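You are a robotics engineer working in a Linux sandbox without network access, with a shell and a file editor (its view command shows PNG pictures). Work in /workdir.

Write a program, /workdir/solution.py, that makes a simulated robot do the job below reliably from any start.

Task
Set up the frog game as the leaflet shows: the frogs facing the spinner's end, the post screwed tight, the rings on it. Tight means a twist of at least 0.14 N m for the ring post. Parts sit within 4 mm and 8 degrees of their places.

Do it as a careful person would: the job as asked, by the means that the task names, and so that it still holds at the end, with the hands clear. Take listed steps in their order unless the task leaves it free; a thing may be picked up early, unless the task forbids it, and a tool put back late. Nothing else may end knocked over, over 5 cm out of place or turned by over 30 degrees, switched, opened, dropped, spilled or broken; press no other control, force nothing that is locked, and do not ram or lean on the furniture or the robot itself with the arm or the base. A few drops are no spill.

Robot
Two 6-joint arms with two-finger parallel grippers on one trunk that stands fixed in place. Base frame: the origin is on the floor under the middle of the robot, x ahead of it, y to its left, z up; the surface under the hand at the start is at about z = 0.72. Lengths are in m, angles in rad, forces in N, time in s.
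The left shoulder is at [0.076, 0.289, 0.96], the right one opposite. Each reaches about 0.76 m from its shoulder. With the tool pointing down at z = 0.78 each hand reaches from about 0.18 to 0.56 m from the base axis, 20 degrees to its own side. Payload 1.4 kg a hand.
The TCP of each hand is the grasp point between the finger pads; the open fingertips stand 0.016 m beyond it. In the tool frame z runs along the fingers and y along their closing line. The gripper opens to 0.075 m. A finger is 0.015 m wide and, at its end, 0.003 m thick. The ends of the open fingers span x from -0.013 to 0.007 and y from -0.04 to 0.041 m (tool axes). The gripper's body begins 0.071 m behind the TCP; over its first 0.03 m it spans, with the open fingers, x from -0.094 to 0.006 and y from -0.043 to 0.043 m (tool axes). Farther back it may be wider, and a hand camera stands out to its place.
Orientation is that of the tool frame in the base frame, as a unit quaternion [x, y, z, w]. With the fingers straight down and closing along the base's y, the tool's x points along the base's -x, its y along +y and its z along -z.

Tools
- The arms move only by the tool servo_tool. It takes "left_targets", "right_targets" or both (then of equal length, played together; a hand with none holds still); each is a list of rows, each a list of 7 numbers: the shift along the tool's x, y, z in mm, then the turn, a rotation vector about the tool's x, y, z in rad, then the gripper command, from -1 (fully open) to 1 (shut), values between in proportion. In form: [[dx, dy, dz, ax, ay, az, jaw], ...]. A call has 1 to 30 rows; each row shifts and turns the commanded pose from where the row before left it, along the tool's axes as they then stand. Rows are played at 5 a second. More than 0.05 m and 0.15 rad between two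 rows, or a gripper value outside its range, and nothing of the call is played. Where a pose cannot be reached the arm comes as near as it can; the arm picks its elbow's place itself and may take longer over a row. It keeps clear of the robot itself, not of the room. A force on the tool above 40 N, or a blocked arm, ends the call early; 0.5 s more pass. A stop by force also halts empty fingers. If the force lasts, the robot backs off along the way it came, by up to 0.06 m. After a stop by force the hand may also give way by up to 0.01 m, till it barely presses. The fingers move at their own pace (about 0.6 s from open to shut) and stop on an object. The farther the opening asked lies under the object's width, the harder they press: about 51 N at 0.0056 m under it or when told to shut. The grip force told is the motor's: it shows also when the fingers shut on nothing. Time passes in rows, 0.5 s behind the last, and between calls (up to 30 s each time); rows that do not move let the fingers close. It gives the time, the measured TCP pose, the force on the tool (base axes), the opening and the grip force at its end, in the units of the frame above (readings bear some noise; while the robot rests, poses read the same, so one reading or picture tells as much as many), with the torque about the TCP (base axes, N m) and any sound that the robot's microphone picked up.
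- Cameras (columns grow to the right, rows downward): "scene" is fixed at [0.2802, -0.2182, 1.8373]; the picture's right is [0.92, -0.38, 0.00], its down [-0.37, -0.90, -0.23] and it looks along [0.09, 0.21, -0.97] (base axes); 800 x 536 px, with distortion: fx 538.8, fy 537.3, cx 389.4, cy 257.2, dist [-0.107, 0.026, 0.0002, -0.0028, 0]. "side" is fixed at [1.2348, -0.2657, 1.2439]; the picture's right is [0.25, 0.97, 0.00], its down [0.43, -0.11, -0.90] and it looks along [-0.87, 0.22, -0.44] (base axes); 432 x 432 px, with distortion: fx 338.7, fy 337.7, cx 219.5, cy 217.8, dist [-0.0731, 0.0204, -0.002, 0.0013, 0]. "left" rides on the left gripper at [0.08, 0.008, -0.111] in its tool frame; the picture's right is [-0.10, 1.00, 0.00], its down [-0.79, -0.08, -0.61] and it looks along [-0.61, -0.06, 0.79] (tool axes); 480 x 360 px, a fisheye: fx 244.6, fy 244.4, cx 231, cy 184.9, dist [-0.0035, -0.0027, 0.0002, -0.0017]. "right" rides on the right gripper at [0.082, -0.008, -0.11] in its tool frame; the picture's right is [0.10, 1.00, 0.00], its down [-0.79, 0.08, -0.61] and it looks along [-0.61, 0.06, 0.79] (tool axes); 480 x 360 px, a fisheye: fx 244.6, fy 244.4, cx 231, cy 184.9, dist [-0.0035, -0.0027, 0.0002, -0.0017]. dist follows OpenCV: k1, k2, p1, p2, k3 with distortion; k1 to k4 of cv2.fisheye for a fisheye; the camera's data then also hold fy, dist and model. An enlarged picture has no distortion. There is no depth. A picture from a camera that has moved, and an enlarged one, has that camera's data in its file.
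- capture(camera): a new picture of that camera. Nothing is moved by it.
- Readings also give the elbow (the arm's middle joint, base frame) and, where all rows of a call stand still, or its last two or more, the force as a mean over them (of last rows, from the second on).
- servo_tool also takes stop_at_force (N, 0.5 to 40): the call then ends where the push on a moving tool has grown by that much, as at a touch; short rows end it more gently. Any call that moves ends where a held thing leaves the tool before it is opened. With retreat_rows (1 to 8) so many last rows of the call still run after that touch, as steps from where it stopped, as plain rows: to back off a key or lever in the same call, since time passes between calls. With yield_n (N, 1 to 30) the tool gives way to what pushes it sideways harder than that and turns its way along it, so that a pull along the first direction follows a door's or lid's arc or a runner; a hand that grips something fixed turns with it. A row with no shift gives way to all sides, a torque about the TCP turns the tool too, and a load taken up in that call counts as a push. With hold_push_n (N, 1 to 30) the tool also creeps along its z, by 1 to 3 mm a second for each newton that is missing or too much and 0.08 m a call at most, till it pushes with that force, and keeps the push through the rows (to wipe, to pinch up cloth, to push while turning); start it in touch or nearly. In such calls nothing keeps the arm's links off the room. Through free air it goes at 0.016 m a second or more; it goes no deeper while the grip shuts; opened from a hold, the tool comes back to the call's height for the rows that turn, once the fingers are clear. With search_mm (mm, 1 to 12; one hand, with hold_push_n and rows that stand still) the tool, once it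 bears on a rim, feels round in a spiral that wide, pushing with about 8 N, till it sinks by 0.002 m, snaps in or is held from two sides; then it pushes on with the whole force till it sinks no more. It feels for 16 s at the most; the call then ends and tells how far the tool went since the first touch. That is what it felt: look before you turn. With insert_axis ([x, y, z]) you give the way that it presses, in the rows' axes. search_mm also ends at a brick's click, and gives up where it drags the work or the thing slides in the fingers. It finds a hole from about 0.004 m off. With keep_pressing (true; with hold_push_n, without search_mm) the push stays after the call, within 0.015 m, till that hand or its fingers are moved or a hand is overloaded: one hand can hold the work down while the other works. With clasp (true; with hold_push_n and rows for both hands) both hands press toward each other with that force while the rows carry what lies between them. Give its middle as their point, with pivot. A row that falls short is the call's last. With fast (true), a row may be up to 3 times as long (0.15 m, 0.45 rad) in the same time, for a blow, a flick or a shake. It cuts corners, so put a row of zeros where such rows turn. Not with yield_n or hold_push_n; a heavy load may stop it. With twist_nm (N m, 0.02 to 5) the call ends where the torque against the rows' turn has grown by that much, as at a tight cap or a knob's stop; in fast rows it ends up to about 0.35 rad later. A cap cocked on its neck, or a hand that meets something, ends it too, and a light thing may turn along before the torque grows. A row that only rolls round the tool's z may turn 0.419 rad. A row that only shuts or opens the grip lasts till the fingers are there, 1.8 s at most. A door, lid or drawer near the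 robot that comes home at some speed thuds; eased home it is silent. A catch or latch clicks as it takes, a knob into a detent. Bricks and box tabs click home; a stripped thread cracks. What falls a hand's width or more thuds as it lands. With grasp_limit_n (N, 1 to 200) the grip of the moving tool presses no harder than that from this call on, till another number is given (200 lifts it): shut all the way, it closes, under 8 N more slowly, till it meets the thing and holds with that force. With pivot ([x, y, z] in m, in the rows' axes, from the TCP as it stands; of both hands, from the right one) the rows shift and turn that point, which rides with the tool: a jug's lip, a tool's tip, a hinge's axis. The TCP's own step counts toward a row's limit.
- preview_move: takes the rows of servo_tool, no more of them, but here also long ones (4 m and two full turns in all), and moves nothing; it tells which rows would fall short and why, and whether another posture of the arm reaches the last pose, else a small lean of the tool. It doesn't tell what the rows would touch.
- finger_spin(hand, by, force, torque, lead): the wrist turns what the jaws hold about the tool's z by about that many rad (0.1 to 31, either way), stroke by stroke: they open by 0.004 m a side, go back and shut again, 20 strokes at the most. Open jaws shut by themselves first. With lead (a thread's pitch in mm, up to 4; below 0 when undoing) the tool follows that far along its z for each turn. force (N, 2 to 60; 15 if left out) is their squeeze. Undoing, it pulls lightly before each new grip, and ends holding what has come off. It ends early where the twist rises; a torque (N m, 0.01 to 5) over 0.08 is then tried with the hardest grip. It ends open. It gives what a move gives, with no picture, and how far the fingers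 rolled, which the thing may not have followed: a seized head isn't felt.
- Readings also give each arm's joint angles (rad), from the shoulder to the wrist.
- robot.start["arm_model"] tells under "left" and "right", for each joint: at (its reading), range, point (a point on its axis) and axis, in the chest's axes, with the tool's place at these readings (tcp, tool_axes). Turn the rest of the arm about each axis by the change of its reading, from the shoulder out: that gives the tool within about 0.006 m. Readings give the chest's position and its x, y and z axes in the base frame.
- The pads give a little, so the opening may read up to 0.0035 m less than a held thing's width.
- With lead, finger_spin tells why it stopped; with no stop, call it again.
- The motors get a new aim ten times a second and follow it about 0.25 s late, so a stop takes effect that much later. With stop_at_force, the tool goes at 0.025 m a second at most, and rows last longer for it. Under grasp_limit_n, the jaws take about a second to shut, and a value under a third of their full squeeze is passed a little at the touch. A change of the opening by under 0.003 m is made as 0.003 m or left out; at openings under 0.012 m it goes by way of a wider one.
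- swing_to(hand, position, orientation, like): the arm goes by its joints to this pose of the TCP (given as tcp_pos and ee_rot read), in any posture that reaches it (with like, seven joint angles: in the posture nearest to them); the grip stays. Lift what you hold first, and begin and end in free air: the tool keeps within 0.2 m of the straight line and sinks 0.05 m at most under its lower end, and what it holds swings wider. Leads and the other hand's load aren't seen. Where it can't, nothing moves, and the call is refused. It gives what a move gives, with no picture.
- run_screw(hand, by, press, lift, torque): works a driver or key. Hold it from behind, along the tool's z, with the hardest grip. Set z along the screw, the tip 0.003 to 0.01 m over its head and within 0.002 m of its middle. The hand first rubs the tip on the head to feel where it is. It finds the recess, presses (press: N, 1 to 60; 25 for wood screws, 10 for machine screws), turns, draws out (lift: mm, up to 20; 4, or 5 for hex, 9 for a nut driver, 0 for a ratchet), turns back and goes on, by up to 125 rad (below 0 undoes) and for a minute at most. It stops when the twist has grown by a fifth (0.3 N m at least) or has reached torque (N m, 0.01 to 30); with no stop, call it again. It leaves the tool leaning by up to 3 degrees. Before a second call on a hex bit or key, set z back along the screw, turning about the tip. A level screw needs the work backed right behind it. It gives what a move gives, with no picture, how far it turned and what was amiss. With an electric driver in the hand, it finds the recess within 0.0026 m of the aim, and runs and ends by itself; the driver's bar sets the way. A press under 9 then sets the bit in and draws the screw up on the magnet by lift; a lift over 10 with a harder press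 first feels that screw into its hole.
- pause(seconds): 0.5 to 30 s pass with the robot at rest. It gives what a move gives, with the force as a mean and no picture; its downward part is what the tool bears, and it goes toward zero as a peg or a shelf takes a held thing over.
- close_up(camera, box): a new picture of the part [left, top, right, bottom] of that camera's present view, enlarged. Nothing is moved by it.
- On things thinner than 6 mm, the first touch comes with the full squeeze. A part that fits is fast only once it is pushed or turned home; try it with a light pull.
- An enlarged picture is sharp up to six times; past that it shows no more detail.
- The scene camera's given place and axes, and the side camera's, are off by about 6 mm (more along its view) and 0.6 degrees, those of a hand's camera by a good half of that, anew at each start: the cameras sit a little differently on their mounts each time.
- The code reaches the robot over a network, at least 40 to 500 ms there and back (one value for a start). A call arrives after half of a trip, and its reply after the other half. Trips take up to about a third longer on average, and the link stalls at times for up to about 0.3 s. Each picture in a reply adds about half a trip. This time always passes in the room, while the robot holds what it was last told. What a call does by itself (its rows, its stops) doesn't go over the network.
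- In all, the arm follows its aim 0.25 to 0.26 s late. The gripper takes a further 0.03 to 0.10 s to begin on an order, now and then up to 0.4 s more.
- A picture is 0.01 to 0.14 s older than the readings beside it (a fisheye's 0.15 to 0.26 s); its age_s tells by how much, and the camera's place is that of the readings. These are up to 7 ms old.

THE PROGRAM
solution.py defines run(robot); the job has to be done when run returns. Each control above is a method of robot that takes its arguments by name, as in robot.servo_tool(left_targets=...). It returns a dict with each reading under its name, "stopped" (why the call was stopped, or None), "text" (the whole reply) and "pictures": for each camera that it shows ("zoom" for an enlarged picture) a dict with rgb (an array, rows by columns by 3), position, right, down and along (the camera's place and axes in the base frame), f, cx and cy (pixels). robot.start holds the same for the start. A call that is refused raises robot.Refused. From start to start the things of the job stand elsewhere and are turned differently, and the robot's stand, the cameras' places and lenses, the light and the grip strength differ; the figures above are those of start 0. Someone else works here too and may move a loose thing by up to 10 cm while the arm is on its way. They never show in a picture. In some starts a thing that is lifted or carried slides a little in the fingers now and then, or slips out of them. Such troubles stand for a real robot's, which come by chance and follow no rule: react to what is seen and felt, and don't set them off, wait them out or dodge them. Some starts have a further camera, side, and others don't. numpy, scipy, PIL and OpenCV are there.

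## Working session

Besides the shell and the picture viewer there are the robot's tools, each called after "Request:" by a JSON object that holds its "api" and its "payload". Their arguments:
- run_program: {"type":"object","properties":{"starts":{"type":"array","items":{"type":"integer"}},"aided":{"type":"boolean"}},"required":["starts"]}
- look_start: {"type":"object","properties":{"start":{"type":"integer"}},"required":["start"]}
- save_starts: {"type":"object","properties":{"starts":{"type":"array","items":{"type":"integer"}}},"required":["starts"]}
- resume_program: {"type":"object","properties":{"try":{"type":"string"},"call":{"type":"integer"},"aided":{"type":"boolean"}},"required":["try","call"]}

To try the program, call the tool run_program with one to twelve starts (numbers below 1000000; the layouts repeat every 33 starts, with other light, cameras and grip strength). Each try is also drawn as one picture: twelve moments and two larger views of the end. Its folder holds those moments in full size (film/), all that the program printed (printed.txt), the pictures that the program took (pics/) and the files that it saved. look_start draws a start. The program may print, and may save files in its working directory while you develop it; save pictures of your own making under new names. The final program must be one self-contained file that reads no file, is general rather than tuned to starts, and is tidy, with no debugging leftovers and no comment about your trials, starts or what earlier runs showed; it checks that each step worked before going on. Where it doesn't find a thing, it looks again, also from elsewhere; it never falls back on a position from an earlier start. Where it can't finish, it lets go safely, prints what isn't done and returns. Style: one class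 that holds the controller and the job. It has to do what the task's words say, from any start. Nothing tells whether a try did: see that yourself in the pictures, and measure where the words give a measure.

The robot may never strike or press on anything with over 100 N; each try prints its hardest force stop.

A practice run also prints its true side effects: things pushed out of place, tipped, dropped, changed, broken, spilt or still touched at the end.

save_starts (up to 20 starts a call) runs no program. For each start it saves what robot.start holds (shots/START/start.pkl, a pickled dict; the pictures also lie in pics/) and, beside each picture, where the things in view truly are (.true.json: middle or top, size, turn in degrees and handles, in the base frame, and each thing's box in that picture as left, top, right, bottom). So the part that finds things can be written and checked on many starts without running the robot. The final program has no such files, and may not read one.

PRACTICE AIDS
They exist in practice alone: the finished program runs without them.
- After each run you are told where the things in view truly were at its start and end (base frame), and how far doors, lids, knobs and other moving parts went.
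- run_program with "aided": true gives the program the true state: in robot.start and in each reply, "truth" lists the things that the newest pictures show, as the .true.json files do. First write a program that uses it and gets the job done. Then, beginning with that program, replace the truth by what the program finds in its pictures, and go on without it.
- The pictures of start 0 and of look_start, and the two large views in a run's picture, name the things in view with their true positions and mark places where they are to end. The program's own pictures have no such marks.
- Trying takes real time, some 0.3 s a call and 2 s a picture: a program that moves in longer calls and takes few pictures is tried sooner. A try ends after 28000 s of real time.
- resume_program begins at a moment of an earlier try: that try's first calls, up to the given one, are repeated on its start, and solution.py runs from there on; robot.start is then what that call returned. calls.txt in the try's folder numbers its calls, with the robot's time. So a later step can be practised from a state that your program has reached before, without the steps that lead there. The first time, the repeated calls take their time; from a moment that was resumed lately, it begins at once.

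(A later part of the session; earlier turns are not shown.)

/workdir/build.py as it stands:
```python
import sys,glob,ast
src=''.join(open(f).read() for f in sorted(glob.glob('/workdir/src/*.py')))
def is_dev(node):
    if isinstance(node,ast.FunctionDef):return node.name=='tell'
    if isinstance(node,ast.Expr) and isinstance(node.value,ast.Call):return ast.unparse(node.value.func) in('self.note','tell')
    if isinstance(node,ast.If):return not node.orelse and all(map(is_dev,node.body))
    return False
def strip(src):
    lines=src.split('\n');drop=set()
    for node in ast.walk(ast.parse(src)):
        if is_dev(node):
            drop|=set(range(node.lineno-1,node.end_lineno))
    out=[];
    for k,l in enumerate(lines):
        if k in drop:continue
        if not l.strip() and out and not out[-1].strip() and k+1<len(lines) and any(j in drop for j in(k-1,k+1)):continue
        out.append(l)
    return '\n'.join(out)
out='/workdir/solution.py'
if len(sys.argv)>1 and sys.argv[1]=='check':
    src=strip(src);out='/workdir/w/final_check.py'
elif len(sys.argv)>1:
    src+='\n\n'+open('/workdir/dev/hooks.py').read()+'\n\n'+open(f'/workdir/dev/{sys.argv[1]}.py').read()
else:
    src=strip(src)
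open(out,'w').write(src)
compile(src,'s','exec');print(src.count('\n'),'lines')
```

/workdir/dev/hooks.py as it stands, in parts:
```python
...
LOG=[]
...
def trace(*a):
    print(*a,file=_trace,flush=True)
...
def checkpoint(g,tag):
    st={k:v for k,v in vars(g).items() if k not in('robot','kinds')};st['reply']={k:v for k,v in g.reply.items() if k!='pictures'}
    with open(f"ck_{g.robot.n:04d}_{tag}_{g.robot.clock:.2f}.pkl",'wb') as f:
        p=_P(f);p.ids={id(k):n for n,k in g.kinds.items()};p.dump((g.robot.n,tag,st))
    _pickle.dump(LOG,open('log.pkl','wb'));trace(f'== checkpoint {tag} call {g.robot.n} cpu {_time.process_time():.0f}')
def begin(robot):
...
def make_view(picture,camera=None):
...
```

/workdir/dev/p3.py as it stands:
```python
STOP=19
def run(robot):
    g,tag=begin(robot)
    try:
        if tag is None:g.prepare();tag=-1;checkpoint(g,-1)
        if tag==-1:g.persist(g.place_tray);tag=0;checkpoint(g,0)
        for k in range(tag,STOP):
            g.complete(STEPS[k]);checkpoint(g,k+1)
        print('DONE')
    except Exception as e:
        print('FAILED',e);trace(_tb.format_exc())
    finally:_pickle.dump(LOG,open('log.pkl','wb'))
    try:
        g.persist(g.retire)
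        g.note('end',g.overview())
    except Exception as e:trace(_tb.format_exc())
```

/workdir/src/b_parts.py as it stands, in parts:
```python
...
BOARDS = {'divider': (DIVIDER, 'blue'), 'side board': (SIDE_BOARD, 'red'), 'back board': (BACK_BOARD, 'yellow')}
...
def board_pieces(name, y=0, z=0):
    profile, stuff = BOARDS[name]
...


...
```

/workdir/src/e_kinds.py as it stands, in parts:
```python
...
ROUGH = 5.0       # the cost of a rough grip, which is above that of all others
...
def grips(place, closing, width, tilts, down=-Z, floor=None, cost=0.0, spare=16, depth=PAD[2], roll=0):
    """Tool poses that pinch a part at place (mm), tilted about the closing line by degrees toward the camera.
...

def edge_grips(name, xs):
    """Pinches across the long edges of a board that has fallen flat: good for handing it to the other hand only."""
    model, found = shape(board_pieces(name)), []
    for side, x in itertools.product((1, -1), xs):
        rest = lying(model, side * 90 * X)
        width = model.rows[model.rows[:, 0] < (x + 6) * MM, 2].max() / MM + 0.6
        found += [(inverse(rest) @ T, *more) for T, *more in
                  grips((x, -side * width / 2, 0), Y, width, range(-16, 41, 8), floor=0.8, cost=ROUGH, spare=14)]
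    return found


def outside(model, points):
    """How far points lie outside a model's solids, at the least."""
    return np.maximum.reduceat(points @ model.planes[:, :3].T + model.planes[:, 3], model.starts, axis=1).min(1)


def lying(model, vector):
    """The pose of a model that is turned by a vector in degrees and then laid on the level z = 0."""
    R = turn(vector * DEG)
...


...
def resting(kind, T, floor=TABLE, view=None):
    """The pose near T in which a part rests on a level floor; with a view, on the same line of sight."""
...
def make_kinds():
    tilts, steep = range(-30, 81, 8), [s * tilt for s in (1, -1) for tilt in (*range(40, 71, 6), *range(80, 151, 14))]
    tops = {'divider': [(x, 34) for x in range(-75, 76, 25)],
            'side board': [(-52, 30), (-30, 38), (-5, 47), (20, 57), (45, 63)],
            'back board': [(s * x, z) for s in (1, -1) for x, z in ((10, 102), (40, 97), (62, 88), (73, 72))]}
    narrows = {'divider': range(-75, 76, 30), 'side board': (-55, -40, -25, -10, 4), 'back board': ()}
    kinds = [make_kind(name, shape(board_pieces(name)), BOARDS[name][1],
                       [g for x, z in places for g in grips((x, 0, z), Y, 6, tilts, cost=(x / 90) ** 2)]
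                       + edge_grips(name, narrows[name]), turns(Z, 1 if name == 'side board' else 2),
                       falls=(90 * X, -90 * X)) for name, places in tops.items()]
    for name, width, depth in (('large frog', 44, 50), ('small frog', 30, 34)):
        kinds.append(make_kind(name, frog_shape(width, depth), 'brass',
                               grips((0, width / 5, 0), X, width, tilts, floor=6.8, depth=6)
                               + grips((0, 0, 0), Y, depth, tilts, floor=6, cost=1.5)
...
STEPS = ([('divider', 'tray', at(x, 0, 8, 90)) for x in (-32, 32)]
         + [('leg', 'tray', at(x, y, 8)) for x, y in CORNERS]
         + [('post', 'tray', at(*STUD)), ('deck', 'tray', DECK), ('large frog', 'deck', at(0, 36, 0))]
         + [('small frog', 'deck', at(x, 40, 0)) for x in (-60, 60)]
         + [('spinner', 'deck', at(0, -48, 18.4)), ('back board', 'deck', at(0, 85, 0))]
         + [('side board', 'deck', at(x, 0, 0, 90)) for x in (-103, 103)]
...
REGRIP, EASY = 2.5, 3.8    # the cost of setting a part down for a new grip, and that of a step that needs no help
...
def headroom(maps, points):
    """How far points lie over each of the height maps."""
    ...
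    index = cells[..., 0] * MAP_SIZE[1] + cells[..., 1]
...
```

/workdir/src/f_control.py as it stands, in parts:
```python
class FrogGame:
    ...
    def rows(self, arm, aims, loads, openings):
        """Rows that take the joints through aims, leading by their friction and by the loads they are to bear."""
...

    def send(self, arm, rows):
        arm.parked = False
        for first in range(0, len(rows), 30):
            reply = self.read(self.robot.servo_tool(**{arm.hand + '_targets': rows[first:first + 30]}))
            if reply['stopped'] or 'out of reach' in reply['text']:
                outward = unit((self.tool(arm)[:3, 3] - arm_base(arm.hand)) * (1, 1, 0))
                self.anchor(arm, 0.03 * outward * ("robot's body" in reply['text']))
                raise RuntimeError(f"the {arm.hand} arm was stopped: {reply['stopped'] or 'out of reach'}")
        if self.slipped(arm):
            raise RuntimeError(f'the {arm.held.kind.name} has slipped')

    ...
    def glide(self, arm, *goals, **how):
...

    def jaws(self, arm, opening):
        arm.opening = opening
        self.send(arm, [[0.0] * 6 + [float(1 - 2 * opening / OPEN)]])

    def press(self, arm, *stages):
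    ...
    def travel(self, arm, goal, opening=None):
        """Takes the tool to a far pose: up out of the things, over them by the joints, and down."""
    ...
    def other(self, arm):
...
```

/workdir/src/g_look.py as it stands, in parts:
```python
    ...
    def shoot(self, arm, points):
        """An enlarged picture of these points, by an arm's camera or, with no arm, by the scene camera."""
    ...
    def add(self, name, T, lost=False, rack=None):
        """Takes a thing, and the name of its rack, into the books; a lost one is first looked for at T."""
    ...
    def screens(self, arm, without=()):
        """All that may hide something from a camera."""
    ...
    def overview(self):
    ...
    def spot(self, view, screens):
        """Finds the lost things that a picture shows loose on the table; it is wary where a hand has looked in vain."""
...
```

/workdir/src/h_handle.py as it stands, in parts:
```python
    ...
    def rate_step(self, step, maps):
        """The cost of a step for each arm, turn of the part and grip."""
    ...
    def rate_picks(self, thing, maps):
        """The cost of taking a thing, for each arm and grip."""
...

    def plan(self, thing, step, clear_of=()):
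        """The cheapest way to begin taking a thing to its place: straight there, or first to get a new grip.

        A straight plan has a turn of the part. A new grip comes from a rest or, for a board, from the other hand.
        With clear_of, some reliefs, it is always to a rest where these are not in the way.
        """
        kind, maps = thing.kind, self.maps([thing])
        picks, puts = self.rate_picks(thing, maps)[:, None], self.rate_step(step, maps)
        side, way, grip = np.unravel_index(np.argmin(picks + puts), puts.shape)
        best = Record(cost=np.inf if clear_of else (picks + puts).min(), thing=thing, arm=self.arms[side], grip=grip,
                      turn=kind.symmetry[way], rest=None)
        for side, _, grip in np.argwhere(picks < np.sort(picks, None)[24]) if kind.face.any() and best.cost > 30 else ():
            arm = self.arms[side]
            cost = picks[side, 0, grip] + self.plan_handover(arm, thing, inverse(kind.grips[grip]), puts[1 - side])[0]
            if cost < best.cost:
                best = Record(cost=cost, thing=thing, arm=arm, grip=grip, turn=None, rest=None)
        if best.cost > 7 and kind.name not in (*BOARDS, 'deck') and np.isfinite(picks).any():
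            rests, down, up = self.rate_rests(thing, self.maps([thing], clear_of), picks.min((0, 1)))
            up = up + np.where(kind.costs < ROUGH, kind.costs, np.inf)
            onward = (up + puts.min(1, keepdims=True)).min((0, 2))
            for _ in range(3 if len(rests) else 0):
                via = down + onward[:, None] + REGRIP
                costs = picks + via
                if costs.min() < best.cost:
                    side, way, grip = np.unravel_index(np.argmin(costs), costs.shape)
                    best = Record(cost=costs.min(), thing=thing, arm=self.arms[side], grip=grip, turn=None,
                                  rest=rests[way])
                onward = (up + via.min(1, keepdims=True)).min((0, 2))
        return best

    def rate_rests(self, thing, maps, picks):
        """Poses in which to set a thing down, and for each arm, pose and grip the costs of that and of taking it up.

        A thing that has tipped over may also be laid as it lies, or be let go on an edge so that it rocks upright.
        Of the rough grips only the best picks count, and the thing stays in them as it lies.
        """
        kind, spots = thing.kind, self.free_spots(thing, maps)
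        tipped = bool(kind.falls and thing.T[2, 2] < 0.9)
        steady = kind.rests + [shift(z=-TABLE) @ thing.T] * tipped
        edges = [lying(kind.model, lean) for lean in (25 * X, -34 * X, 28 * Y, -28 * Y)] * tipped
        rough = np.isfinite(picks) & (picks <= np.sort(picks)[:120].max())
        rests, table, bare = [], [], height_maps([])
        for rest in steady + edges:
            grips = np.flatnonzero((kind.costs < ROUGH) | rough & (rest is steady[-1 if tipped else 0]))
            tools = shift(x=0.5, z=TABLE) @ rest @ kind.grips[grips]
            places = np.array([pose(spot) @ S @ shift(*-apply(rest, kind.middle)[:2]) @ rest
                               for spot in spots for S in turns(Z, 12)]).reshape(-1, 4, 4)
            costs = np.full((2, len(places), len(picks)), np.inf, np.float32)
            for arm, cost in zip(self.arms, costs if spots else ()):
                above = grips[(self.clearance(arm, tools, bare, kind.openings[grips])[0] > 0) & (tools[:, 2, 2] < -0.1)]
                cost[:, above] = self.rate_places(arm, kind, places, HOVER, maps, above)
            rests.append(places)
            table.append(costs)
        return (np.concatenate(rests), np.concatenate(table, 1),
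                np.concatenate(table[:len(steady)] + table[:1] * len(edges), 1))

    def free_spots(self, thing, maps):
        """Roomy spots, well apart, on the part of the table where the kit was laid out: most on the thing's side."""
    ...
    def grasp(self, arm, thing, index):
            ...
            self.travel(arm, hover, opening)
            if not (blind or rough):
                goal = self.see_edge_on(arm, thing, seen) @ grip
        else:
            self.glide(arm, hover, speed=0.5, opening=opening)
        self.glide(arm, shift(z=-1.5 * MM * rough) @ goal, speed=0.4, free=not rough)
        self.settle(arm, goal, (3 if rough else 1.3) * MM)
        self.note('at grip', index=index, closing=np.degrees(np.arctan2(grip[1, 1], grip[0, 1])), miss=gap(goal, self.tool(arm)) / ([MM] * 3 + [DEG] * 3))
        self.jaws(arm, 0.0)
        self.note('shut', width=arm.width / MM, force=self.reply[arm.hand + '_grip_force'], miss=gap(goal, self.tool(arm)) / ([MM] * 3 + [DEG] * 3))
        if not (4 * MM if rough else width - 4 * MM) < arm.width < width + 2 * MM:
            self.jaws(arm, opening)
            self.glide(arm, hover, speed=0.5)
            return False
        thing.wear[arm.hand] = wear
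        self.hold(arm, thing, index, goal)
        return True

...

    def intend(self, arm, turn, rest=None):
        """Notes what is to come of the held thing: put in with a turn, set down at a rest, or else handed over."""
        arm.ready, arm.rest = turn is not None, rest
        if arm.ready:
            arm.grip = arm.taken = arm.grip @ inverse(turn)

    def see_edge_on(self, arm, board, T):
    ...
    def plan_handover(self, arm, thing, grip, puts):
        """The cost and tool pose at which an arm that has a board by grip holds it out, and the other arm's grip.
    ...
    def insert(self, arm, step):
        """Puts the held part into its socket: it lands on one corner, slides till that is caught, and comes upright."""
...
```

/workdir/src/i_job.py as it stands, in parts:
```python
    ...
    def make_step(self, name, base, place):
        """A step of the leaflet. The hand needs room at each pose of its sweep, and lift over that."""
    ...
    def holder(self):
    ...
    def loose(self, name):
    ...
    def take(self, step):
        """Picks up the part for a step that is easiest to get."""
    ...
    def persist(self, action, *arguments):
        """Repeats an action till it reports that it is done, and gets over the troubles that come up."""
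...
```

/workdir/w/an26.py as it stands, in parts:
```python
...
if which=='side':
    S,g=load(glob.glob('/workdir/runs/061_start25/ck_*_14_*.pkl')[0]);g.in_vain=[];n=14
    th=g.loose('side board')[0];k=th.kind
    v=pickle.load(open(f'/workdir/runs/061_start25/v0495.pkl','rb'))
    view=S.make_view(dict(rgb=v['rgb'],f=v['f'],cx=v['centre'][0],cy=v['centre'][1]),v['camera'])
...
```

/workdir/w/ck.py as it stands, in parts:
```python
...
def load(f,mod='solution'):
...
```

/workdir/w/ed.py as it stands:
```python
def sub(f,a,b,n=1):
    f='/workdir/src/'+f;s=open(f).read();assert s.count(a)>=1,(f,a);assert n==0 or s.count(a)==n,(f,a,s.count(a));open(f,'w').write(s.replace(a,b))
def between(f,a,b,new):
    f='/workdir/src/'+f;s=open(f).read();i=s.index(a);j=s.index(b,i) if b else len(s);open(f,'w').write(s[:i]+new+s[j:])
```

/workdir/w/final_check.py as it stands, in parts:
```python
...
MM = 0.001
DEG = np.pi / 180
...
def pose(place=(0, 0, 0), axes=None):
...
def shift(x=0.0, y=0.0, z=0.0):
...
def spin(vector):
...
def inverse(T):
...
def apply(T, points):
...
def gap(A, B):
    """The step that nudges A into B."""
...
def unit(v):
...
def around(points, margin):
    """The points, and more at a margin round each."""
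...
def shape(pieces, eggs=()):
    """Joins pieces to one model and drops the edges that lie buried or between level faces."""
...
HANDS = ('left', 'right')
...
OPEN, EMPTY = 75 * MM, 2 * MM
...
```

```bash
cd /workdir/w; cat > e64.py <<'EOF'
from ed import *
f='../src/h_handle.py'
between(f,"    def plan(self, thing, step, clear_of=()):","    def rate_rests(",'''    def plan(self, thing, step, clear_of=()):
        """The cheapest way to begin taking a thing to its place: straight there, or first to get a new grip.

        A straight plan has a turn of the part. A new grip comes from a rest or, for a board, from the other hand;
        a board that cannot be handed over from where it lies is first laid where it can be taken in more ways.
        With clear_of, some reliefs, the plan is always to a rest where these are not in the way.
        """
        kind, maps, board = thing.kind, self.maps([thing]), thing.kind.face.any()
        picks, puts = self.rate_picks(thing, maps)[:, None], self.rate_step(step, maps)
        side, way, grip = np.unravel_index(np.argmin(picks + puts), puts.shape)
        best = Record(cost=np.inf if clear_of else (picks + puts).min(), thing=thing, arm=self.arms[side], grip=grip,
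                      turn=kind.symmetry[way], rest=None)
        for side, _, grip in np.argwhere(picks < np.sort(picks, None)[24]) if board and best.cost > 30 else ():
            arm = self.arms[side]
            cost = picks[side, 0, grip] + self.plan_handover(arm, thing, inverse(kind.grips[grip]), puts[1 - side])[0]
            if cost < best.cost:
                best = Record(cost=cost, thing=thing, arm=arm, grip=grip, turn=None, rest=None)
        if best.cost > (60 if board else 7) and kind.name != 'deck' and np.isfinite(picks).any():
            rests, down, up = self.rate_rests(thing, self.maps([thing], clear_of), picks.min((0, 1)))
            choice = 60 + 100 / (1 + np.sum(up < 3, (0, 2), where=kind.costs >= ROUGH))
            up = up + np.where(kind.costs < ROUGH, kind.costs, np.inf)
            onward = choice if board else (up + puts.min(1, keepdims=True)).min((0, 2))
            for _ in range(3 if len(rests) else 0):
                via = down + onward[:, None] + REGRIP
                costs = picks + via
                if costs.min() < best.cost:
                    side, way, grip = np.unravel_index(np.argmin(costs), costs.shape)
                    best = Record(cost=costs.min(), thing=thing, arm=self.arms[side], grip=grip, turn=None,
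                                  rest=rests[way])
                onward = (up + via.min(1, keepdims=True)).min((0, 2))
        return best

''')
sub(f,'''    def intend(self, arm, turn, rest=None):
        """Notes what is to come of the held thing: put in with a turn, set down at a rest, or else handed over."""
        arm.ready, arm.rest = turn is not None, rest
        if arm.ready:
            arm.grip = arm.taken = arm.grip @ inverse(turn)
''','''    def intend(self, arm, way, rest=None):
        """Notes what is to come of the held thing: put in one way round, set down at a rest, or else handed over."""
        arm.ready, arm.rest = way is not None, rest
        if arm.ready:
            arm.grip = arm.taken = arm.grip @ inverse(way)
''')
sub('../src/e_kinds.py',"range(-16, 41, 8), floor=0.8","range(-16, 49, 8), floor=0.8")
EOF
python3 e64.py; cd ..; python3 build.py p3
cat > w/an25.py <<'EOF'
import sys,glob,time;sys.path.insert(0,'/workdir/w')
from ck import *
def chain(g,S,th,step,depth=0):
    k=th.kind;t0=time.time();p=g.plan(th,step)
    if not np.isfinite(p.cost):return 'NONE picks %s'%np.isfinite(g.rate_picks(th,g.maps([th]))).sum(1)
    out=f'{p.cost:.1f} {p.arm.hand} {p.grip} ({time.time()-t0:.0f}s)';arm,index=p.arm,p.grip
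    if p.rest is not None:
        th.T=p.rest
        return out+f' REST {p.rest[:3,3].round(2)} up {p.rest[2,:3].round(1)} => '+(chain(g,S,th,step,depth+1) if depth<2 else 'LOOP')
    puts=g.rate_step(step,g.maps([th]))
    for n in range(4):
        o=g.other(arm);pu=puts[S.HANDS.index(o.hand)]
        c,tool,index2=g.plan_handover(arm,th,S.inverse(k.grips[index]),pu)
        out+=f' -> {o.hand} {index2} c{c:.1f} put {pu[:,index2].min():.1f}'
        if np.isfinite(pu[:,index2].min()) or np.isinf(c):break
        arm,index=o,index2
    return out
if sys.argv[1]=='0':
    S,g=load(glob.glob('/workdir/runs/061_start25/ck_*_14_*.pkl')[0]);g.in_vain=[]
    th=g.loose('side board')[0];k=th.kind
    v=pickle.load(open(f'/workdir/runs/061_start25/v0495.pkl','rb'))
    view=S.make_view(dict(rgb=v['rgb'],f=v['f'],cx=v['centre'][0],cy=v['centre'][1]),v['camera'])
    g.spot(view,g.screens(None))
    print(chain(g,S,th,g.make_step(*S.STEPS[14])),flush=True)
rng=np.random.default_rng(int(sys.argv[1]))
for i in range(6):
    s=rng.choice([21,22,25,42]);n=int(rng.choice([0,1,13,14]))
    S,g=load(glob.glob(f'/workdir/runs/061_start{s}/ck_*_{n}_*.pkl')[0]);step=g.make_step(*S.STEPS[n]);th=g.loose(step.kind.name)[0];k=th.kind;th.lost=False
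    maps=g.maps([th]);T0=th.T
    for _ in range(2000):
        rest=k.falls[rng.integers(2)];p=T0[:2,3]+rng.normal(0,0.1,2)
        T=S.pose((*p,S.TABLE))@S.spin(S.Z*rng.uniform(0,7))@S.shift(*-S.apply(rest,k.middle)[:2])@rest
        if S.headroom(maps,S.apply(T,k.skin)*(1,1,0)+(0,0,S.TABLE+0.001))[0].min()>0 and p[0]>0.25:break
    th.T=T;print(s,n,p.round(2),chain(g,S,th,step),flush=True)
EOF
(OMP_NUM_THREADS=1 timeout 200 python3 w/an25.py 0 > w/o1.txt 2>&1 &) ; OMP_NUM_THREADS=1 timeout 200 python3 w/an25.py 1 > w/o2.txt 2>&1; sleep 25; cat w/o1.txt; echo; cat w/o2.txt
```

```text
2571 lines
120.9 right 178 (2s) REST [ 0.31 -0.17  0.72] up [0. 1. 0.] => 22.6 left 177 (15s) -> right 10 c16.3 put 1.8
42 13 [ 0.33 -0.31] 14.2 right 191 (16s) -> left 101 c8.6 put 0.8
42 0 [ 0.73 -0.08] NONE picks [0 0]
42 1 [ 0.72 -0.02] NONE picks [0 1]
42 1 [ 0.64 -0.43] NONE picks [0 0]
42 14 [ 0.74 -0.42] 29.6 right 125 (3s) -> left 93 c21.6 put inf -> right 7 c10.2 put 1.0

22 13 [ 0.66 -0.45] NONE picks [0 0]
22 1 [ 0.77 -0.21] NONE picks [0 0]
25 1 [ 0.61 -0.31] NONE picks [0 0]
22 14 [ 0.41 -0.18] 19.5 right 131 (17s) -> left 103 c13.9 put 2.2
42 14 [ 0.71 -0.44] NONE picks [0 0]
22 1 [ 0.76 -0.21] NONE picks [0 0]
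```

```bash
cd /workdir; sed -i 's/^STOP=19/STOP=15/' dev/p3.py; python3 build.py p3
```

```text
2571 lines
```

Request:
{"api": "resume_program", "payload": {"try": "061_start25", "call": 476}}

```text
start 25: the program ran to its end; ended at 1307 s after 66 calls; force stops 1, the hardest at 40 N; side effects: none; picture: runs/062_start25/film.png
truly, at the start (base frame, m): green game deck middle [0.489, 0.416, 0.76], turned -84.0 degrees; blue lane divider middle [0.517, -0.056, 0.748], turned 0.0 degrees; red side board middle [0.517, -0.132, 0.763], turned 0.0 degrees; blue lane divider middle [0.517, -0.094, 0.748], turned 0.0 degrees; red side board middle [0.516, -0.17, 0.763], turned 0.0 degrees; yellow back board middle [0.516, -0.208, 0.783], turned 0.0 degrees; game leg middle [0.336, 0.427, 0.77], turned -104.0 degrees; game leg middle [0.323, 0.377, 0.77], turned -104.0 degrees; game leg middle [0.31, 0.326, 0.77], turned -104.0 degrees; game leg middle [0.297, 0.276, 0.77], turned -104.0 degrees; large brass frog middle [0.649, 0.024, 0.749], turned 40.0 degrees; small brass frog middle [0.484, -0.36, 0.742], turned 90.0 degrees; small brass frog middle [0.285, -0.347, 0.742], turned 64.0 degrees; paddle spinner middle [0.483, -0.271, 0.73], turned 136.0 degrees; brass throwing ring middle [0.333, -0.105, 0.724], turned -137.0 degrees; brass throwing ring middle [0.369, -0.35, 0.724], turned 179.0 degrees
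truly, at the end (base frame, m): green game deck middle [0.454, 0.101, 0.823], turned -90.0 degrees; blue lane divider middle [0.454, 0.132, 0.752], turned 0.0 degrees; red side board middle [0.485, -0.098, 0.723], turned 53.0 degrees; blue lane divider middle [0.454, 0.068, 0.752], turned 0.0 degrees; red side board middle [0.605, -0.145, 0.763], turned 5.0 degrees; yellow back board middle [0.539, 0.1, 0.87], turned 90.0 degrees; game leg middle [0.538, 0.203, 0.775], turned 180.0 degrees; game leg middle [0.537, -0.003, 0.775], turned 180.0 degrees; game leg middle [0.371, -0.002, 0.775], turned 180.0 degrees; game leg middle [0.372, 0.204, 0.775], turned 90.0 degrees; large brass frog middle [0.49, 0.1, 0.842], turned -90.0 degrees; small brass frog middle [0.494, 0.041, 0.835], turned -90.0 degrees; small brass frog middle [0.494, 0.161, 0.835], turned -90.0 degrees; paddle spinner middle [0.405, 0.102, 0.832], turned 90.0 degrees; brass throwing ring middle [0.333, -0.105, 0.724], turned -138.0 degrees; brass throwing ring middle [0.369, -0.35, 0.724], turned 179.0 degrees
FAILED no way was found to take the side board to its place
```

```bash
cd /workdir; cat runs/062_start25/trace.txt | cut -c1-220; ls -l --time-style=full-iso runs/062_start25 | awk '{print $7,$9}' | sort | cut -c1-8,19- | sed -n '1,4p;$p'
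```

```text
resumed /workdir/runs/061_start25/ck_0476_13_1097.00.pkl
[476 1097s] plan side board hand=left cost=3.3 rest=False tilt=50.0 rough=False
[480 1119s] locate side board sup=1.00 n=193 sh=0.93 off=[ 0.53 -1.37  1.46 -0.25  0.06  0.23]
[482 1126s] edge-on sup=0.85 n=122 sh=1.00 off=[0.91 2.4  1.69 0.24 0.39 0.52]
[487 1134s] at grip index=28 closing=90.0 miss=[-0.4  -0.31 -0.21 -0.09 -0.07  0.  ]
[488 1135s] shut width=5.1 force=56.2 miss=[-0.13 -0.29 -0.77  0.09 -0.08 -0.07]
[490] REPLY stopped in row 5 (left hand): the held thing left the tool; the commanded pose is now the measured one []
[491 1146s] TROUBLE the left arm was stopped: stopped in row 5 (left hand): the held thing left the tool; the commanded pose is now the measured one 
[494 1154s] locate side board sup=0.23 n=149 sh=0.67 off=[ -3.03 -60.95   0.82  -0.05   0.23 -12.48]
[496 1162s] search 
[497 1162s] search 
[497 1162s] spot side board sup=0.85 n=238 sh=1.00 at=[ 343.32 -117.71  723.  ]
[497 1162s] plan side board hand=left cost=28.48 rest=False tilt=32.0 rough=True
[499 1180s] locate side board sup=0.97 n=164 sh=1.00 off=[-0.85  0.35  0.7   0.11  0.26 -0.16]
[504 1190s] at grip index=180 closing=90.0 miss=[-1.21  0.08 -2.33 -0.05 -0.17  0.04]
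[505 1192s] shut width=0.0 force=43.0 miss=[ 1.2  -3.46 -4.11  0.59  0.07  0.23]
[507 1195s] plan side board hand=left cost=28.27 rest=False tilt=32.0 rough=True
[509 1209s] locate side board sup=0.08 n=194 sh=0.96 off=[  4.07  -0.48 -18.87   0.35  -1.07  -0.01]
[509 1209s] TROUBLE the side board is not seen where it was 
[512 1215s] locate side board sup=0.37 n=174 sh=0.78 off=[52.64 -0.88  4.33  0.76 18.92  0.24]
[514 1223s] search 
[514 1223s] spot side board sup=0.95 n=156 sh=0.66 at=[ 414.39 -109.42  723.  ]
[514 1223s] plan side board hand=right cost=26.12 rest=False tilt=32.0 rough=True
[516 1238s] locate side board sup=1.00 n=126 sh=0.84 off=[-3.46 -0.98 -0.77 -0.07 -0.12  0.04]
[522 1250s] at grip index=124 closing=90.0 miss=[ 1.84  0.3  -1.48  0.01  0.64  0.14]
[523] REPLY stopped in row 1 (right hand): the force on the tool passed its limit at 40 N (the readings are from after the stop); the commanded pose is now the measured one []
[524 1253s] TROUBLE the right arm was stopped: stopped in row 1 (right hand): the force on the tool passed its limit at 40 N (the readings are from after the stop); the commanded pose is now the measured one 
[525 1255s] plan side board hand=right cost=27.51 rest=False tilt=24.0 rough=True
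[527 1270s] locate side board sup=0.89 n=173 sh=0.83 off=[20.49  2.29 -1.51  0.62 11.35 -1.02]
[527 1270s] plan side board hand=right cost=29.48 rest=False tilt=40.0 rough=True
[529 1274s] locate side board sup=1.00 n=141 sh=0.94 off=[ 0.58 -0.8  -1.79  0.04  0.75 -0.14]
[531 1282s] at grip index=125 closing=90.0 miss=[-0.26  1.08 -0.37  0.09  0.01 -0.09]
[532 1283s] shut width=0.0 force=41.0 miss=[-0.22  0.16  0.26  0.22 -0.11 -0.21]
[534 1287s] plan side board hand=right cost=31.47 rest=False tilt=40.0 rough=True
[536 1294s] locate side board sup=0.89 n=154 sh=0.74 off=[ 25.99   3.1  -15.38   0.34  16.42  -1.05]
[536 1294s] TROUBLE no way was found to take the side board to its place 
[537 1297s] TROUBLE no way was found to take the side board to its place 
[538 1298s] TROUBLE no way was found to take the side board to its place 
[539 1300s] TROUBLE no way was found to take the side board to its place 
Traceback (most recent call last):
  File "solution.py", line 2563, in run
    g.complete(STEPS[k]);checkpoint(g,k+1)
    ~~~~~~~~~~^^^^^^^^^^
  File "solution.py", line 2441, in complete
    self.persist(self.advance, self.make_step(*row))
    ~~~~~~~~~~~~^^^^^^^^^^^^^^^^^^^^^^^^^^^^^^^^^^^^
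  File "solution.py", line 2426, in persist
    if action(*arguments):
       ~~~~~~^^^^^^^^^^^^
  File "solution.py", line 2394, in advance
    self.take(step)
    ~~~~~~~~~^^^^^^
  File "solution.py", line 2327, in take
    raise RuntimeError(f'no way was found to take the {step.kind.name} to its place')
RuntimeError: no way was found to take the side board to its place

[542 1307s] end 
 
00:00:00 calls.txt
00:00:00 film.png
00:34:14 solution.py
01:03:41 film
```

View /workdir/runs/062_start25/film.png

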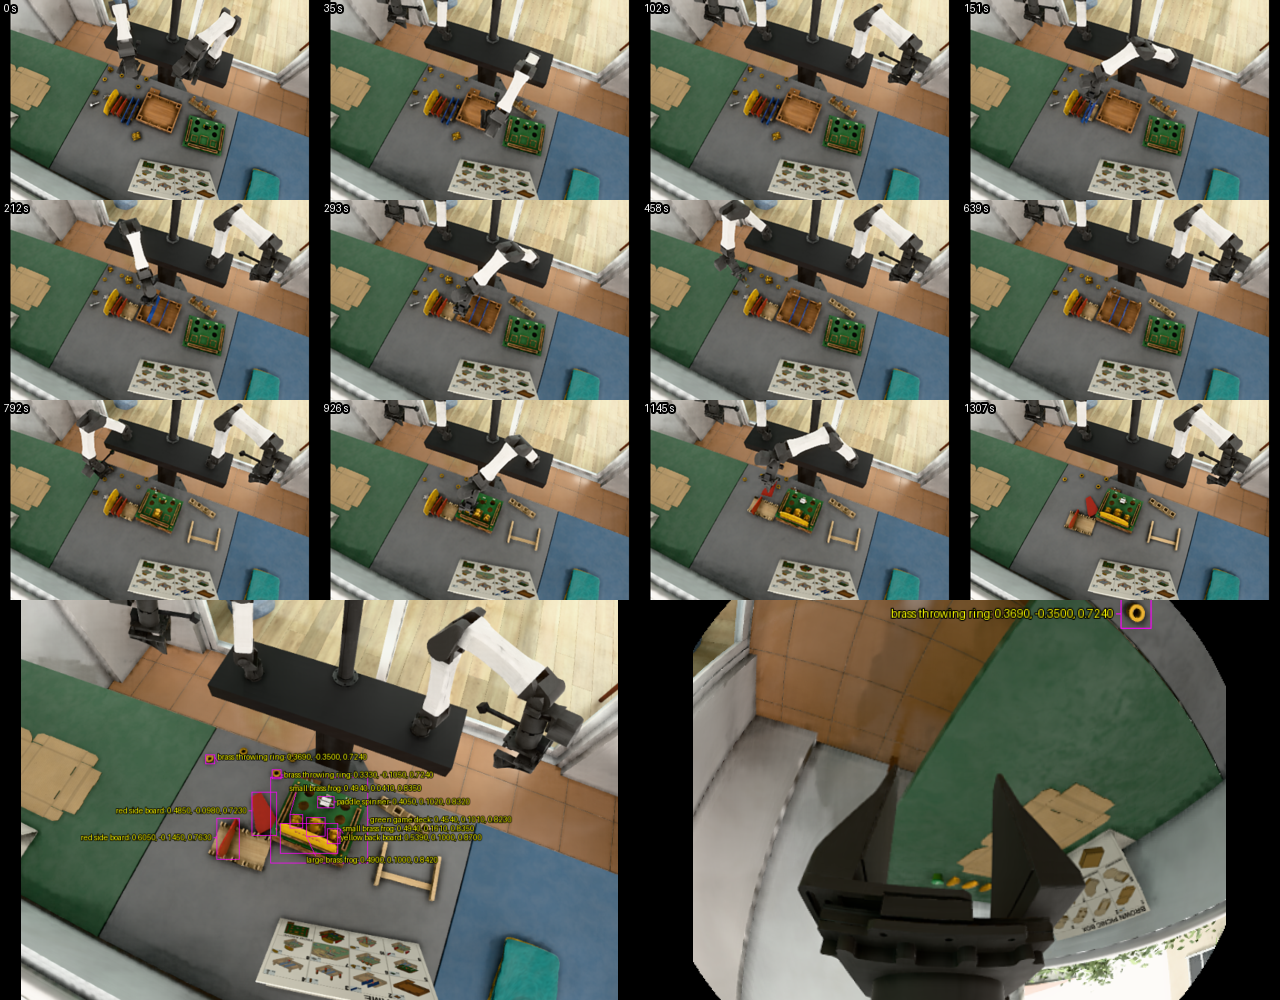

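```bash
cd /workdir; sed -n 1,166p src/b_parts.py | grep -n -A22 "^BOARDS\|def board_pieces" | head -70; grep -n "PAD\b.*=\|TIP_CORNERS" src/*.py | head; grep -n -A32 "def fingers_shape" src/*.py; python3 w/mont.py w/m.png 3 0.6 runs/062_start25/v0499.jpg runs/062_start25/v0516.jpg runs/062_start25/v0527.jpg runs/062_start25/v0529.jpg runs/062_start25/v0536.jpg; ls runs/062_start25/pics | tail -40 | tr '\n' ' '
```

```text
55:BOARDS = {'divider': (DIVIDER, 'blue'), 'side board': (SIDE_BOARD, 'red'), 'back board': (BACK_BOARD, 'yellow')}
56-LEG_SLOTS = (-78, -26, 26, 78)
57-
58-
59:def board_pieces(name, y=0, z=0):
60-    profile, stuff = BOARDS[name]
61-    return [block(sorted({(a, y + side, z + b) for a, b in profile for side in (-3, 3)}), stuff, pitch=2.5)]
62-
63-
64-def rack_pieces():
65-    return [box((-55, 55), (-90, 90), (0, 6), 'pale', pitch=4)] + [
66-        box((s * 43, s * 55), (y + t * 3.4, y + t * 9.2), (6, 28), 'pale', pitch=4)
67-        for _, y in RACKED for s in (1, -1) for t in (1, -1)]
68-
69-
70-def leg_pieces(x=0, z=0):
71-    foot = np.array([x, 0, z])
72-    tip = np.r_[circle(foot + 87 * Z, 3.9, 12)[0], circle(foot + 90 * Z, 1.2, 12)[0]]
73-    return [box((x - 9, x + 9), (-9, 9), (z, z + 75), 'wood', bevel=1.1, pitch=1.5), block(tip, 'brass', edges=False),
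74-            rod(foot + 75 * Z, foot + 87 * Z, 3.9, 'brass', pitch=1), rim(foot + 87 * Z, 3.9, 'brass', pitch=1)]
75-
76-
77-def leg_rack_pieces():
78-    return [box((-98, 98), (-20, 20), (0, 5), 'pale', pitch=3)] + [
79-        wall for x in LEG_SLOTS for wall in frame((x, 0), (21, 21), 5, (5, 20), 'pale', pitch=3)]
80-
81-
src/b_parts.py:128:PAD = np.array([0.0, 0.0, 10.0])
src/b_parts.py:129:TIP_CORNERS = np.array([[6.0, 0.0, 16.0], [-6.0, 0.0, 16.0]])
src/e_kinds.py:11:def grips(place, closing, width, tilts, down=-Z, floor=None, cost=0.0, spare=16, depth=PAD[2], roll=0):
src/e_kinds.py:21:            tcp[2] = floor - (TIP_CORNERS @ axes[2]).min()
src/b_parts.py:140:def fingers_shape(gap_mm):
src/b_parts.py-141-    model = shape(finger_pieces(1, gap_mm) + finger_pieces(-1, gap_mm)
src/b_parts.py-142-                  + [box((-94, 10), (-70, 70), (-110, -63), 'black', edges=False)])
src/b_parts.py-143-    rows, model.creases = model.rows, False
src/b_parts.py-144-    model.rows = rows[((np.abs(rows[:, 5]) > 0.2) & (rows[:, 2] > -30 * MM)) | (rows[:, 2] > 14 * MM)]
src/b_parts.py-145-    return model
src/b_parts.py-146-
src/b_parts.py-147-
src/b_parts.py-148-def hand_points(hand):
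src/b_parts.py-149-    """Points round the hand (m), the way each goes as the jaws open, and the room that each wants under it."""
src/b_parts.py-150-    rows = []
src/b_parts.py-151-    for z in (16, 11, 5, -1, -8, -15, -22, -29, -36, -43, -50):
src/b_parts.py-152-        share = (16 - z) / 66
src/b_parts.py-153-        xs = np.linspace(6 + 4 * share, -6 - 88 * share, 2 + int(share * 5))
src/b_parts.py-154-        rows += [(x, s * y, z, s, 3 * share) for s in (1, -1) for y in (0, 3 + 20 * share)
src/b_parts.py-155-                 for x in (xs if y else xs[[0, -1]])]
src/b_parts.py-156-    rows += [(x, y, -52, 0, 6) for x in np.linspace(12, -98, 7) for y in (-18, -6, 6, 18)]
src/b_parts.py-157-    rows += [(x, s * y, z, 0, 6) for x in np.linspace(12, -98, 7) for s in (1, -1) for y, z in ((34, -56), (48, -62))]
src/b_parts.py-158-    rows += [(x, y, z, 0, 6) for x in (12, -98) for y in (-46, -30, -15, 0, 15, 30, 46) for z in (-75, -100)]
src/b_parts.py-159-    rows += [(88 + x, 8 * SIDE[hand] + y, -117 + z, 0, 6) for y in (-14, -5, 5, 14)
src/b_parts.py-160-             for x, z in ((19, 0), (10, 10), (0, 19), (-10, 10), (-19, 0), (10, -10), (0, -19))]
src/b_parts.py-161-    rows += [(x, 8 * SIDE[hand] + y, -110, 0, 6) for x in range(0, 70, 11) for y in (-5, 5)]
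src/b_parts.py-162-    rows += [(*p, 0, 6) for z, radius in ((-135, 42), (-175, 60)) for p in circle((-44, 0, z), radius, 14)[0]]
src/b_parts.py-163-    rows = np.array(rows, float)
src/b_parts.py-164-    return Record(points=rows[:, :3] * MM, opening=np.outer(rows[:, 3] / 2, Y), margin=rows[:, 4] * MM)
src/b_parts.py-165-
src/b_parts.py-166-
533_zoom.json 533_zoom.png 537_zoom.json 537_zoom.png 539_zoom.json 539_zoom.png 552_zoom.json 552_zoom.png 554_zoom.json 554_zoom.png 555_zoom.json 555_zoom.png 557_zoom.json 557_zoom.png 568_zoom.json 568_zoom.png 571_zoom.json 571_zoom.png 573_zoom.json 573_zoom.png 575_zoom.json 575_zoom.png 586_zoom.json 586_zoom.png 589_zoom.json 589_zoom.png 596_zoom.json 596_zoom.png 602_zoom.json 602_zoom.png 
```

View /workdir/w/m.png

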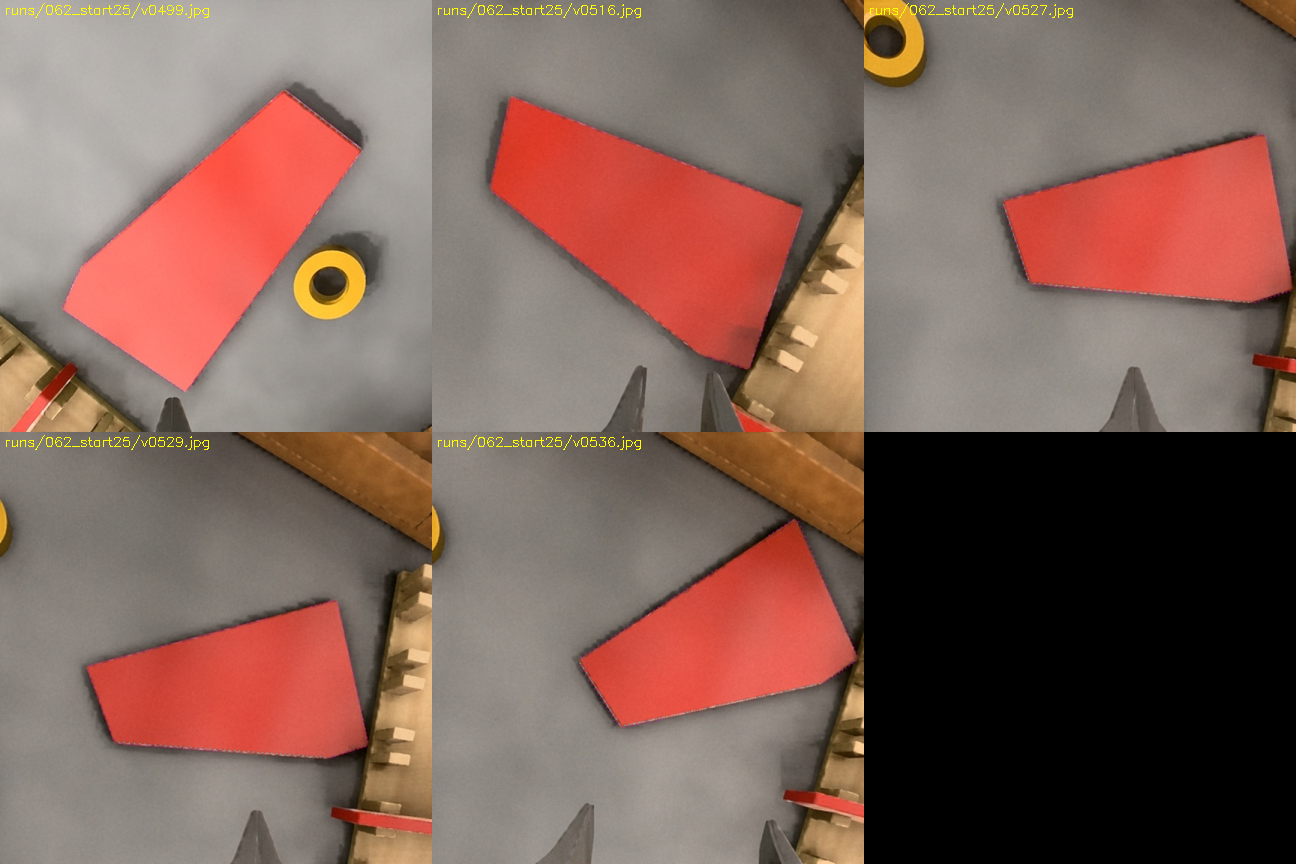

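```bash
cd /workdir; sed -n 45,56p src/b_parts.py; sed -n 126,139p src/b_parts.py; cd w; cat > e65.py <<'EOF'
from ed import *
between('../src/e_kinds.py','def edge_grips(','def outside(','''def edge_grips(name, xs):
    """Pinches across the long edges of a board that has fallen flat: good for handing it to the other hand only."""
    model, found = shape(board_pieces(name)), []
    top = np.array(sorted(point for point in BOARDS[name][0] if point[1] > 0)).T
    for side, x in itertools.product((1, -1), xs):
        rest, (width, wider) = lying(model, side * 90 * X), np.interp((x, x + 1), *top)
        closing = unit(Y + X * side * (wider - width) / 2)
        found += [(inverse(rest) @ T, *more) for T, *more in
                  grips((x, -side * width / 2, 0), closing, width + 0.6, range(-16, 49, 8), floor=0.3, cost=ROUGH,
                        spare=14)]
    return found


''')
sub('../src/e_kinds.py',"'side board': (-55, -40, -25, -10, 4)","'side board': (-40, -25, -10, 4)")
f='../src/f_control.py'
sub(f,"def send(self, arm, rows):","def send(self, arm, rows, **how):")
sub(f,"self.robot.servo_tool(**{arm.hand + '_targets': rows[first:first + 30]})","self.robot.servo_tool(**{arm.hand + '_targets': rows[first:first + 30]}, **how)")
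sub(f,'''    def jaws(self, arm, opening):
        arm.opening = opening
        self.send(arm, [[0.0] * 6 + [float(1 - 2 * opening / OPEN)]])
''','''    def jaws(self, arm, opening, **how):
        arm.opening = opening
        self.send(arm, [[0.0] * 6 + [float(1 - 2 * opening / OPEN)]], **how)
''')
sub('../src/h_handle.py','''        self.jaws(arm, 0.0)
        self.note('shut', width''','''        if rough and face.any():
            self.jaws(arm, 0.0, grasp_limit_n=6)
            self.note('soft', width=arm.width / MM, planned=width / MM, force=self.reply[arm.hand + '_grip_force'], miss=gap(goal, self.tool(arm)) / ([MM] * 3 + [DEG] * 3))
            self.jaws(arm, 0.0, grasp_limit_n=14)
            self.shoot(arm, around(corners, 0.02))
        else:
            self.jaws(arm, 0.0, grasp_limit_n=200)
        self.note('shut', width''')
EOF
python3 e65.py; cd ..; python3 build.py p3
```

```text
def stand_shape():
    """What the deck lies on at first, in the deck's frame."""
    return shape([box((s * 82, s * 94), (-70, 70), (-30, -8), 'pale') for s in (1, -1)]
                 + [box((-82, 82), (15, 37), (-30, -22), 'pale')])


DIVIDER = [(-91, 0), (91, 0), (91, 44), (-91, 44)]
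SIDE_BOARD = [(-65, 0), (65, 0), (65, 75), (40, 75), (-65, 36)]
BACK_BOARD = [(s * x, z) for s in (1, -1) for x, z in ((85, 0), (85, 82), (72, 96.8), (52, 106.7), (27, 113), (0, 115))]
RACKED = [('divider', 76), ('divider', 38), ('side board', 0), ('side board', -38), ('back board', -76)]
BOARDS = {'divider': (DIVIDER, 'blue'), 'side board': (SIDE_BOARD, 'red'), 'back board': (BACK_BOARD, 'yellow')}
LEG_SLOTS = (-78, -26, 26, 78)
          (-46, 10.2, -53.1, 1.45, 18.5), (-62, 11.2, -63.0, 1.85, 24.0)]
SIGHT = np.array([-0.3, 0.0, 0.954])  # a line of sight of the hand's camera that passes the fingers
PAD = np.array([0.0, 0.0, 10.0])
TIP_CORNERS = np.array([[6.0, 0.0, 16.0], [-6.0, 0.0, 16.0]])


def finger_pieces(side, gap_mm):
    """One finger as the hand's camera sees it; a row of FINGER is z, near x, far x, inner y and outer y."""
    cuts = [[(x, side * (gap_mm / 2 + y), z) for x in (near, far) for y in (inner, outer)]
            for z, near, far, inner, outer in FINGER]
    return [block(a + b, 'black', bevel=0, pitch=1.2) for a, b in zip(cuts, cuts[1:])]


@functools.lru_cache(None)
2579 lines
```

```bash
cd /workdir/w; cat > e66.py <<'EOF'
from ed import *
f='../src/f_control.py'
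sub(f,'''    def jaws(self, arm, opening, **how):
        arm.opening = opening
        self.send(arm, [[0.0] * 6 + [float(1 - 2 * opening / OPEN)]], **how)
''','''    def jaws(self, arm, opening, squeeze=200):
        arm.opening = opening
        self.send(arm, [[0.0] * 6 + [float(1 - 2 * opening / OPEN)]], grasp_limit_n=squeeze)
''')
f='../src/h_handle.py'
sub(f,"self.jaws(arm, 0.0, grasp_limit_n=6)","self.jaws(arm, 0.0, 6)")
sub(f,"self.jaws(arm, 0.0, grasp_limit_n=14)","self.jaws(arm, 0.0, 14)")
sub(f,"self.jaws(arm, 0.0, grasp_limit_n=200)","self.jaws(arm, 0.0)")
EOF
python3 e66.py; cd ..; sed -i 's/^STOP=15/STOP=14/' dev/p3.py; python3 build.py p3
```

```text
2579 lines
```

Request:
{"api": "resume_program", "payload": {"try": "061_start25", "call": 476}}

```text
start 25: the program ran to its end; ended at 1174 s after 28 calls; force stops 0; side effects: none; picture: runs/063_start25/film.png
truly, at the start (base frame, m): green game deck middle [0.489, 0.416, 0.76], turned -84.0 degrees; blue lane divider middle [0.517, -0.056, 0.748], turned 0.0 degrees; red side board middle [0.517, -0.132, 0.763], turned 0.0 degrees; blue lane divider middle [0.517, -0.094, 0.748], turned 0.0 degrees; red side board middle [0.516, -0.17, 0.763], turned 0.0 degrees; yellow back board middle [0.516, -0.208, 0.783], turned 0.0 degrees; game leg middle [0.336, 0.427, 0.77], turned -104.0 degrees; game leg middle [0.323, 0.377, 0.77], turned -104.0 degrees; game leg middle [0.31, 0.326, 0.77], turned -104.0 degrees; game leg middle [0.297, 0.276, 0.77], turned -104.0 degrees; large brass frog middle [0.649, 0.024, 0.749], turned 40.0 degrees; small brass frog middle [0.484, -0.36, 0.742], turned 90.0 degrees; small brass frog middle [0.285, -0.347, 0.742], turned 64.0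 degrees; paddle spinner middle [0.483, -0.271, 0.73], turned 136.0 degrees; brass throwing ring middle [0.333, -0.105, 0.724], turned -137.0 degrees; brass throwing ring middle [0.369, -0.35, 0.724], turned 179.0 degrees
truly, at the end (base frame, m): green game deck middle [0.454, 0.101, 0.823], turned -90.0 degrees; blue lane divider middle [0.454, 0.132, 0.752], turned 0.0 degrees; red side board middle [0.453, 0.204, 0.85], turned 0.0 degrees; blue lane divider middle [0.454, 0.068, 0.752], turned 0.0 degrees; red side board middle [0.516, -0.169, 0.763], turned 0.0 degrees; yellow back board middle [0.538, 0.1, 0.87], turned 90.0 degrees; game leg middle [0.538, 0.203, 0.775], turned 180.0 degrees; game leg middle [0.537, -0.003, 0.775], turned 180.0 degrees; game leg middle [0.371, -0.002, 0.775], turned 180.0 degrees; game leg middle [0.372, 0.204, 0.775], turned 90.0 degrees; large brass frog middle [0.49, 0.101, 0.842], turned -90.0 degrees; small brass frog middle [0.494, 0.041, 0.835], turned -90.0 degrees; small brass frog middle [0.494, 0.161, 0.835], turned -90.0 degrees; paddle spinner middle [0.405, 0.102, 0.832], turned 90.0 degrees; brass throwing ring middle [0.333, -0.105, 0.724], turned -137.0 degrees; brass throwing ring middle [0.369, -0.35, 0.724], turned 179.0 degrees
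DONE
```

```bash
cd /workdir; cat > dev/p4.py <<'EOF'
def run(robot):
    g,tag=begin(robot)
    try:
        step=g.make_step(*STEPS[tag])
        while not g.holder():g.take(step)
        arm=g.holder();th=arm.held
        spot=g.free_spots(th,g.maps([th]))[0];trace('spot',spot)
        T=pose(np.add(spot,(0,0,0.008)))@pose((0,0,0),arm.source[:3,:3])@spin(X*15*DEG)@inverse(arm.source)@arm.origin
        g.travel(arm,T);arm.held=None;arm.bias=arm.idle_bias;g.jaws(arm,OPEN)
        th.T,th.lost=resting(th.kind,g.tool(arm)@arm.grip),True
        g.glide(arm,g.tool(arm)@shift(z=-0.08))
        g.persist(g.advance,step);checkpoint(g,tag+1)
        print('DONE')
    except Exception as e:
        print('FAILED',e);trace(_tb.format_exc())
    finally:_pickle.dump(LOG,open('log.pkl','wb'))
    try:
        g.persist(g.retire)
        g.note('end',g.overview())
    except Exception as e:trace(_tb.format_exc())
EOF
python3 build.py p4
```

```text
2583 lines
```

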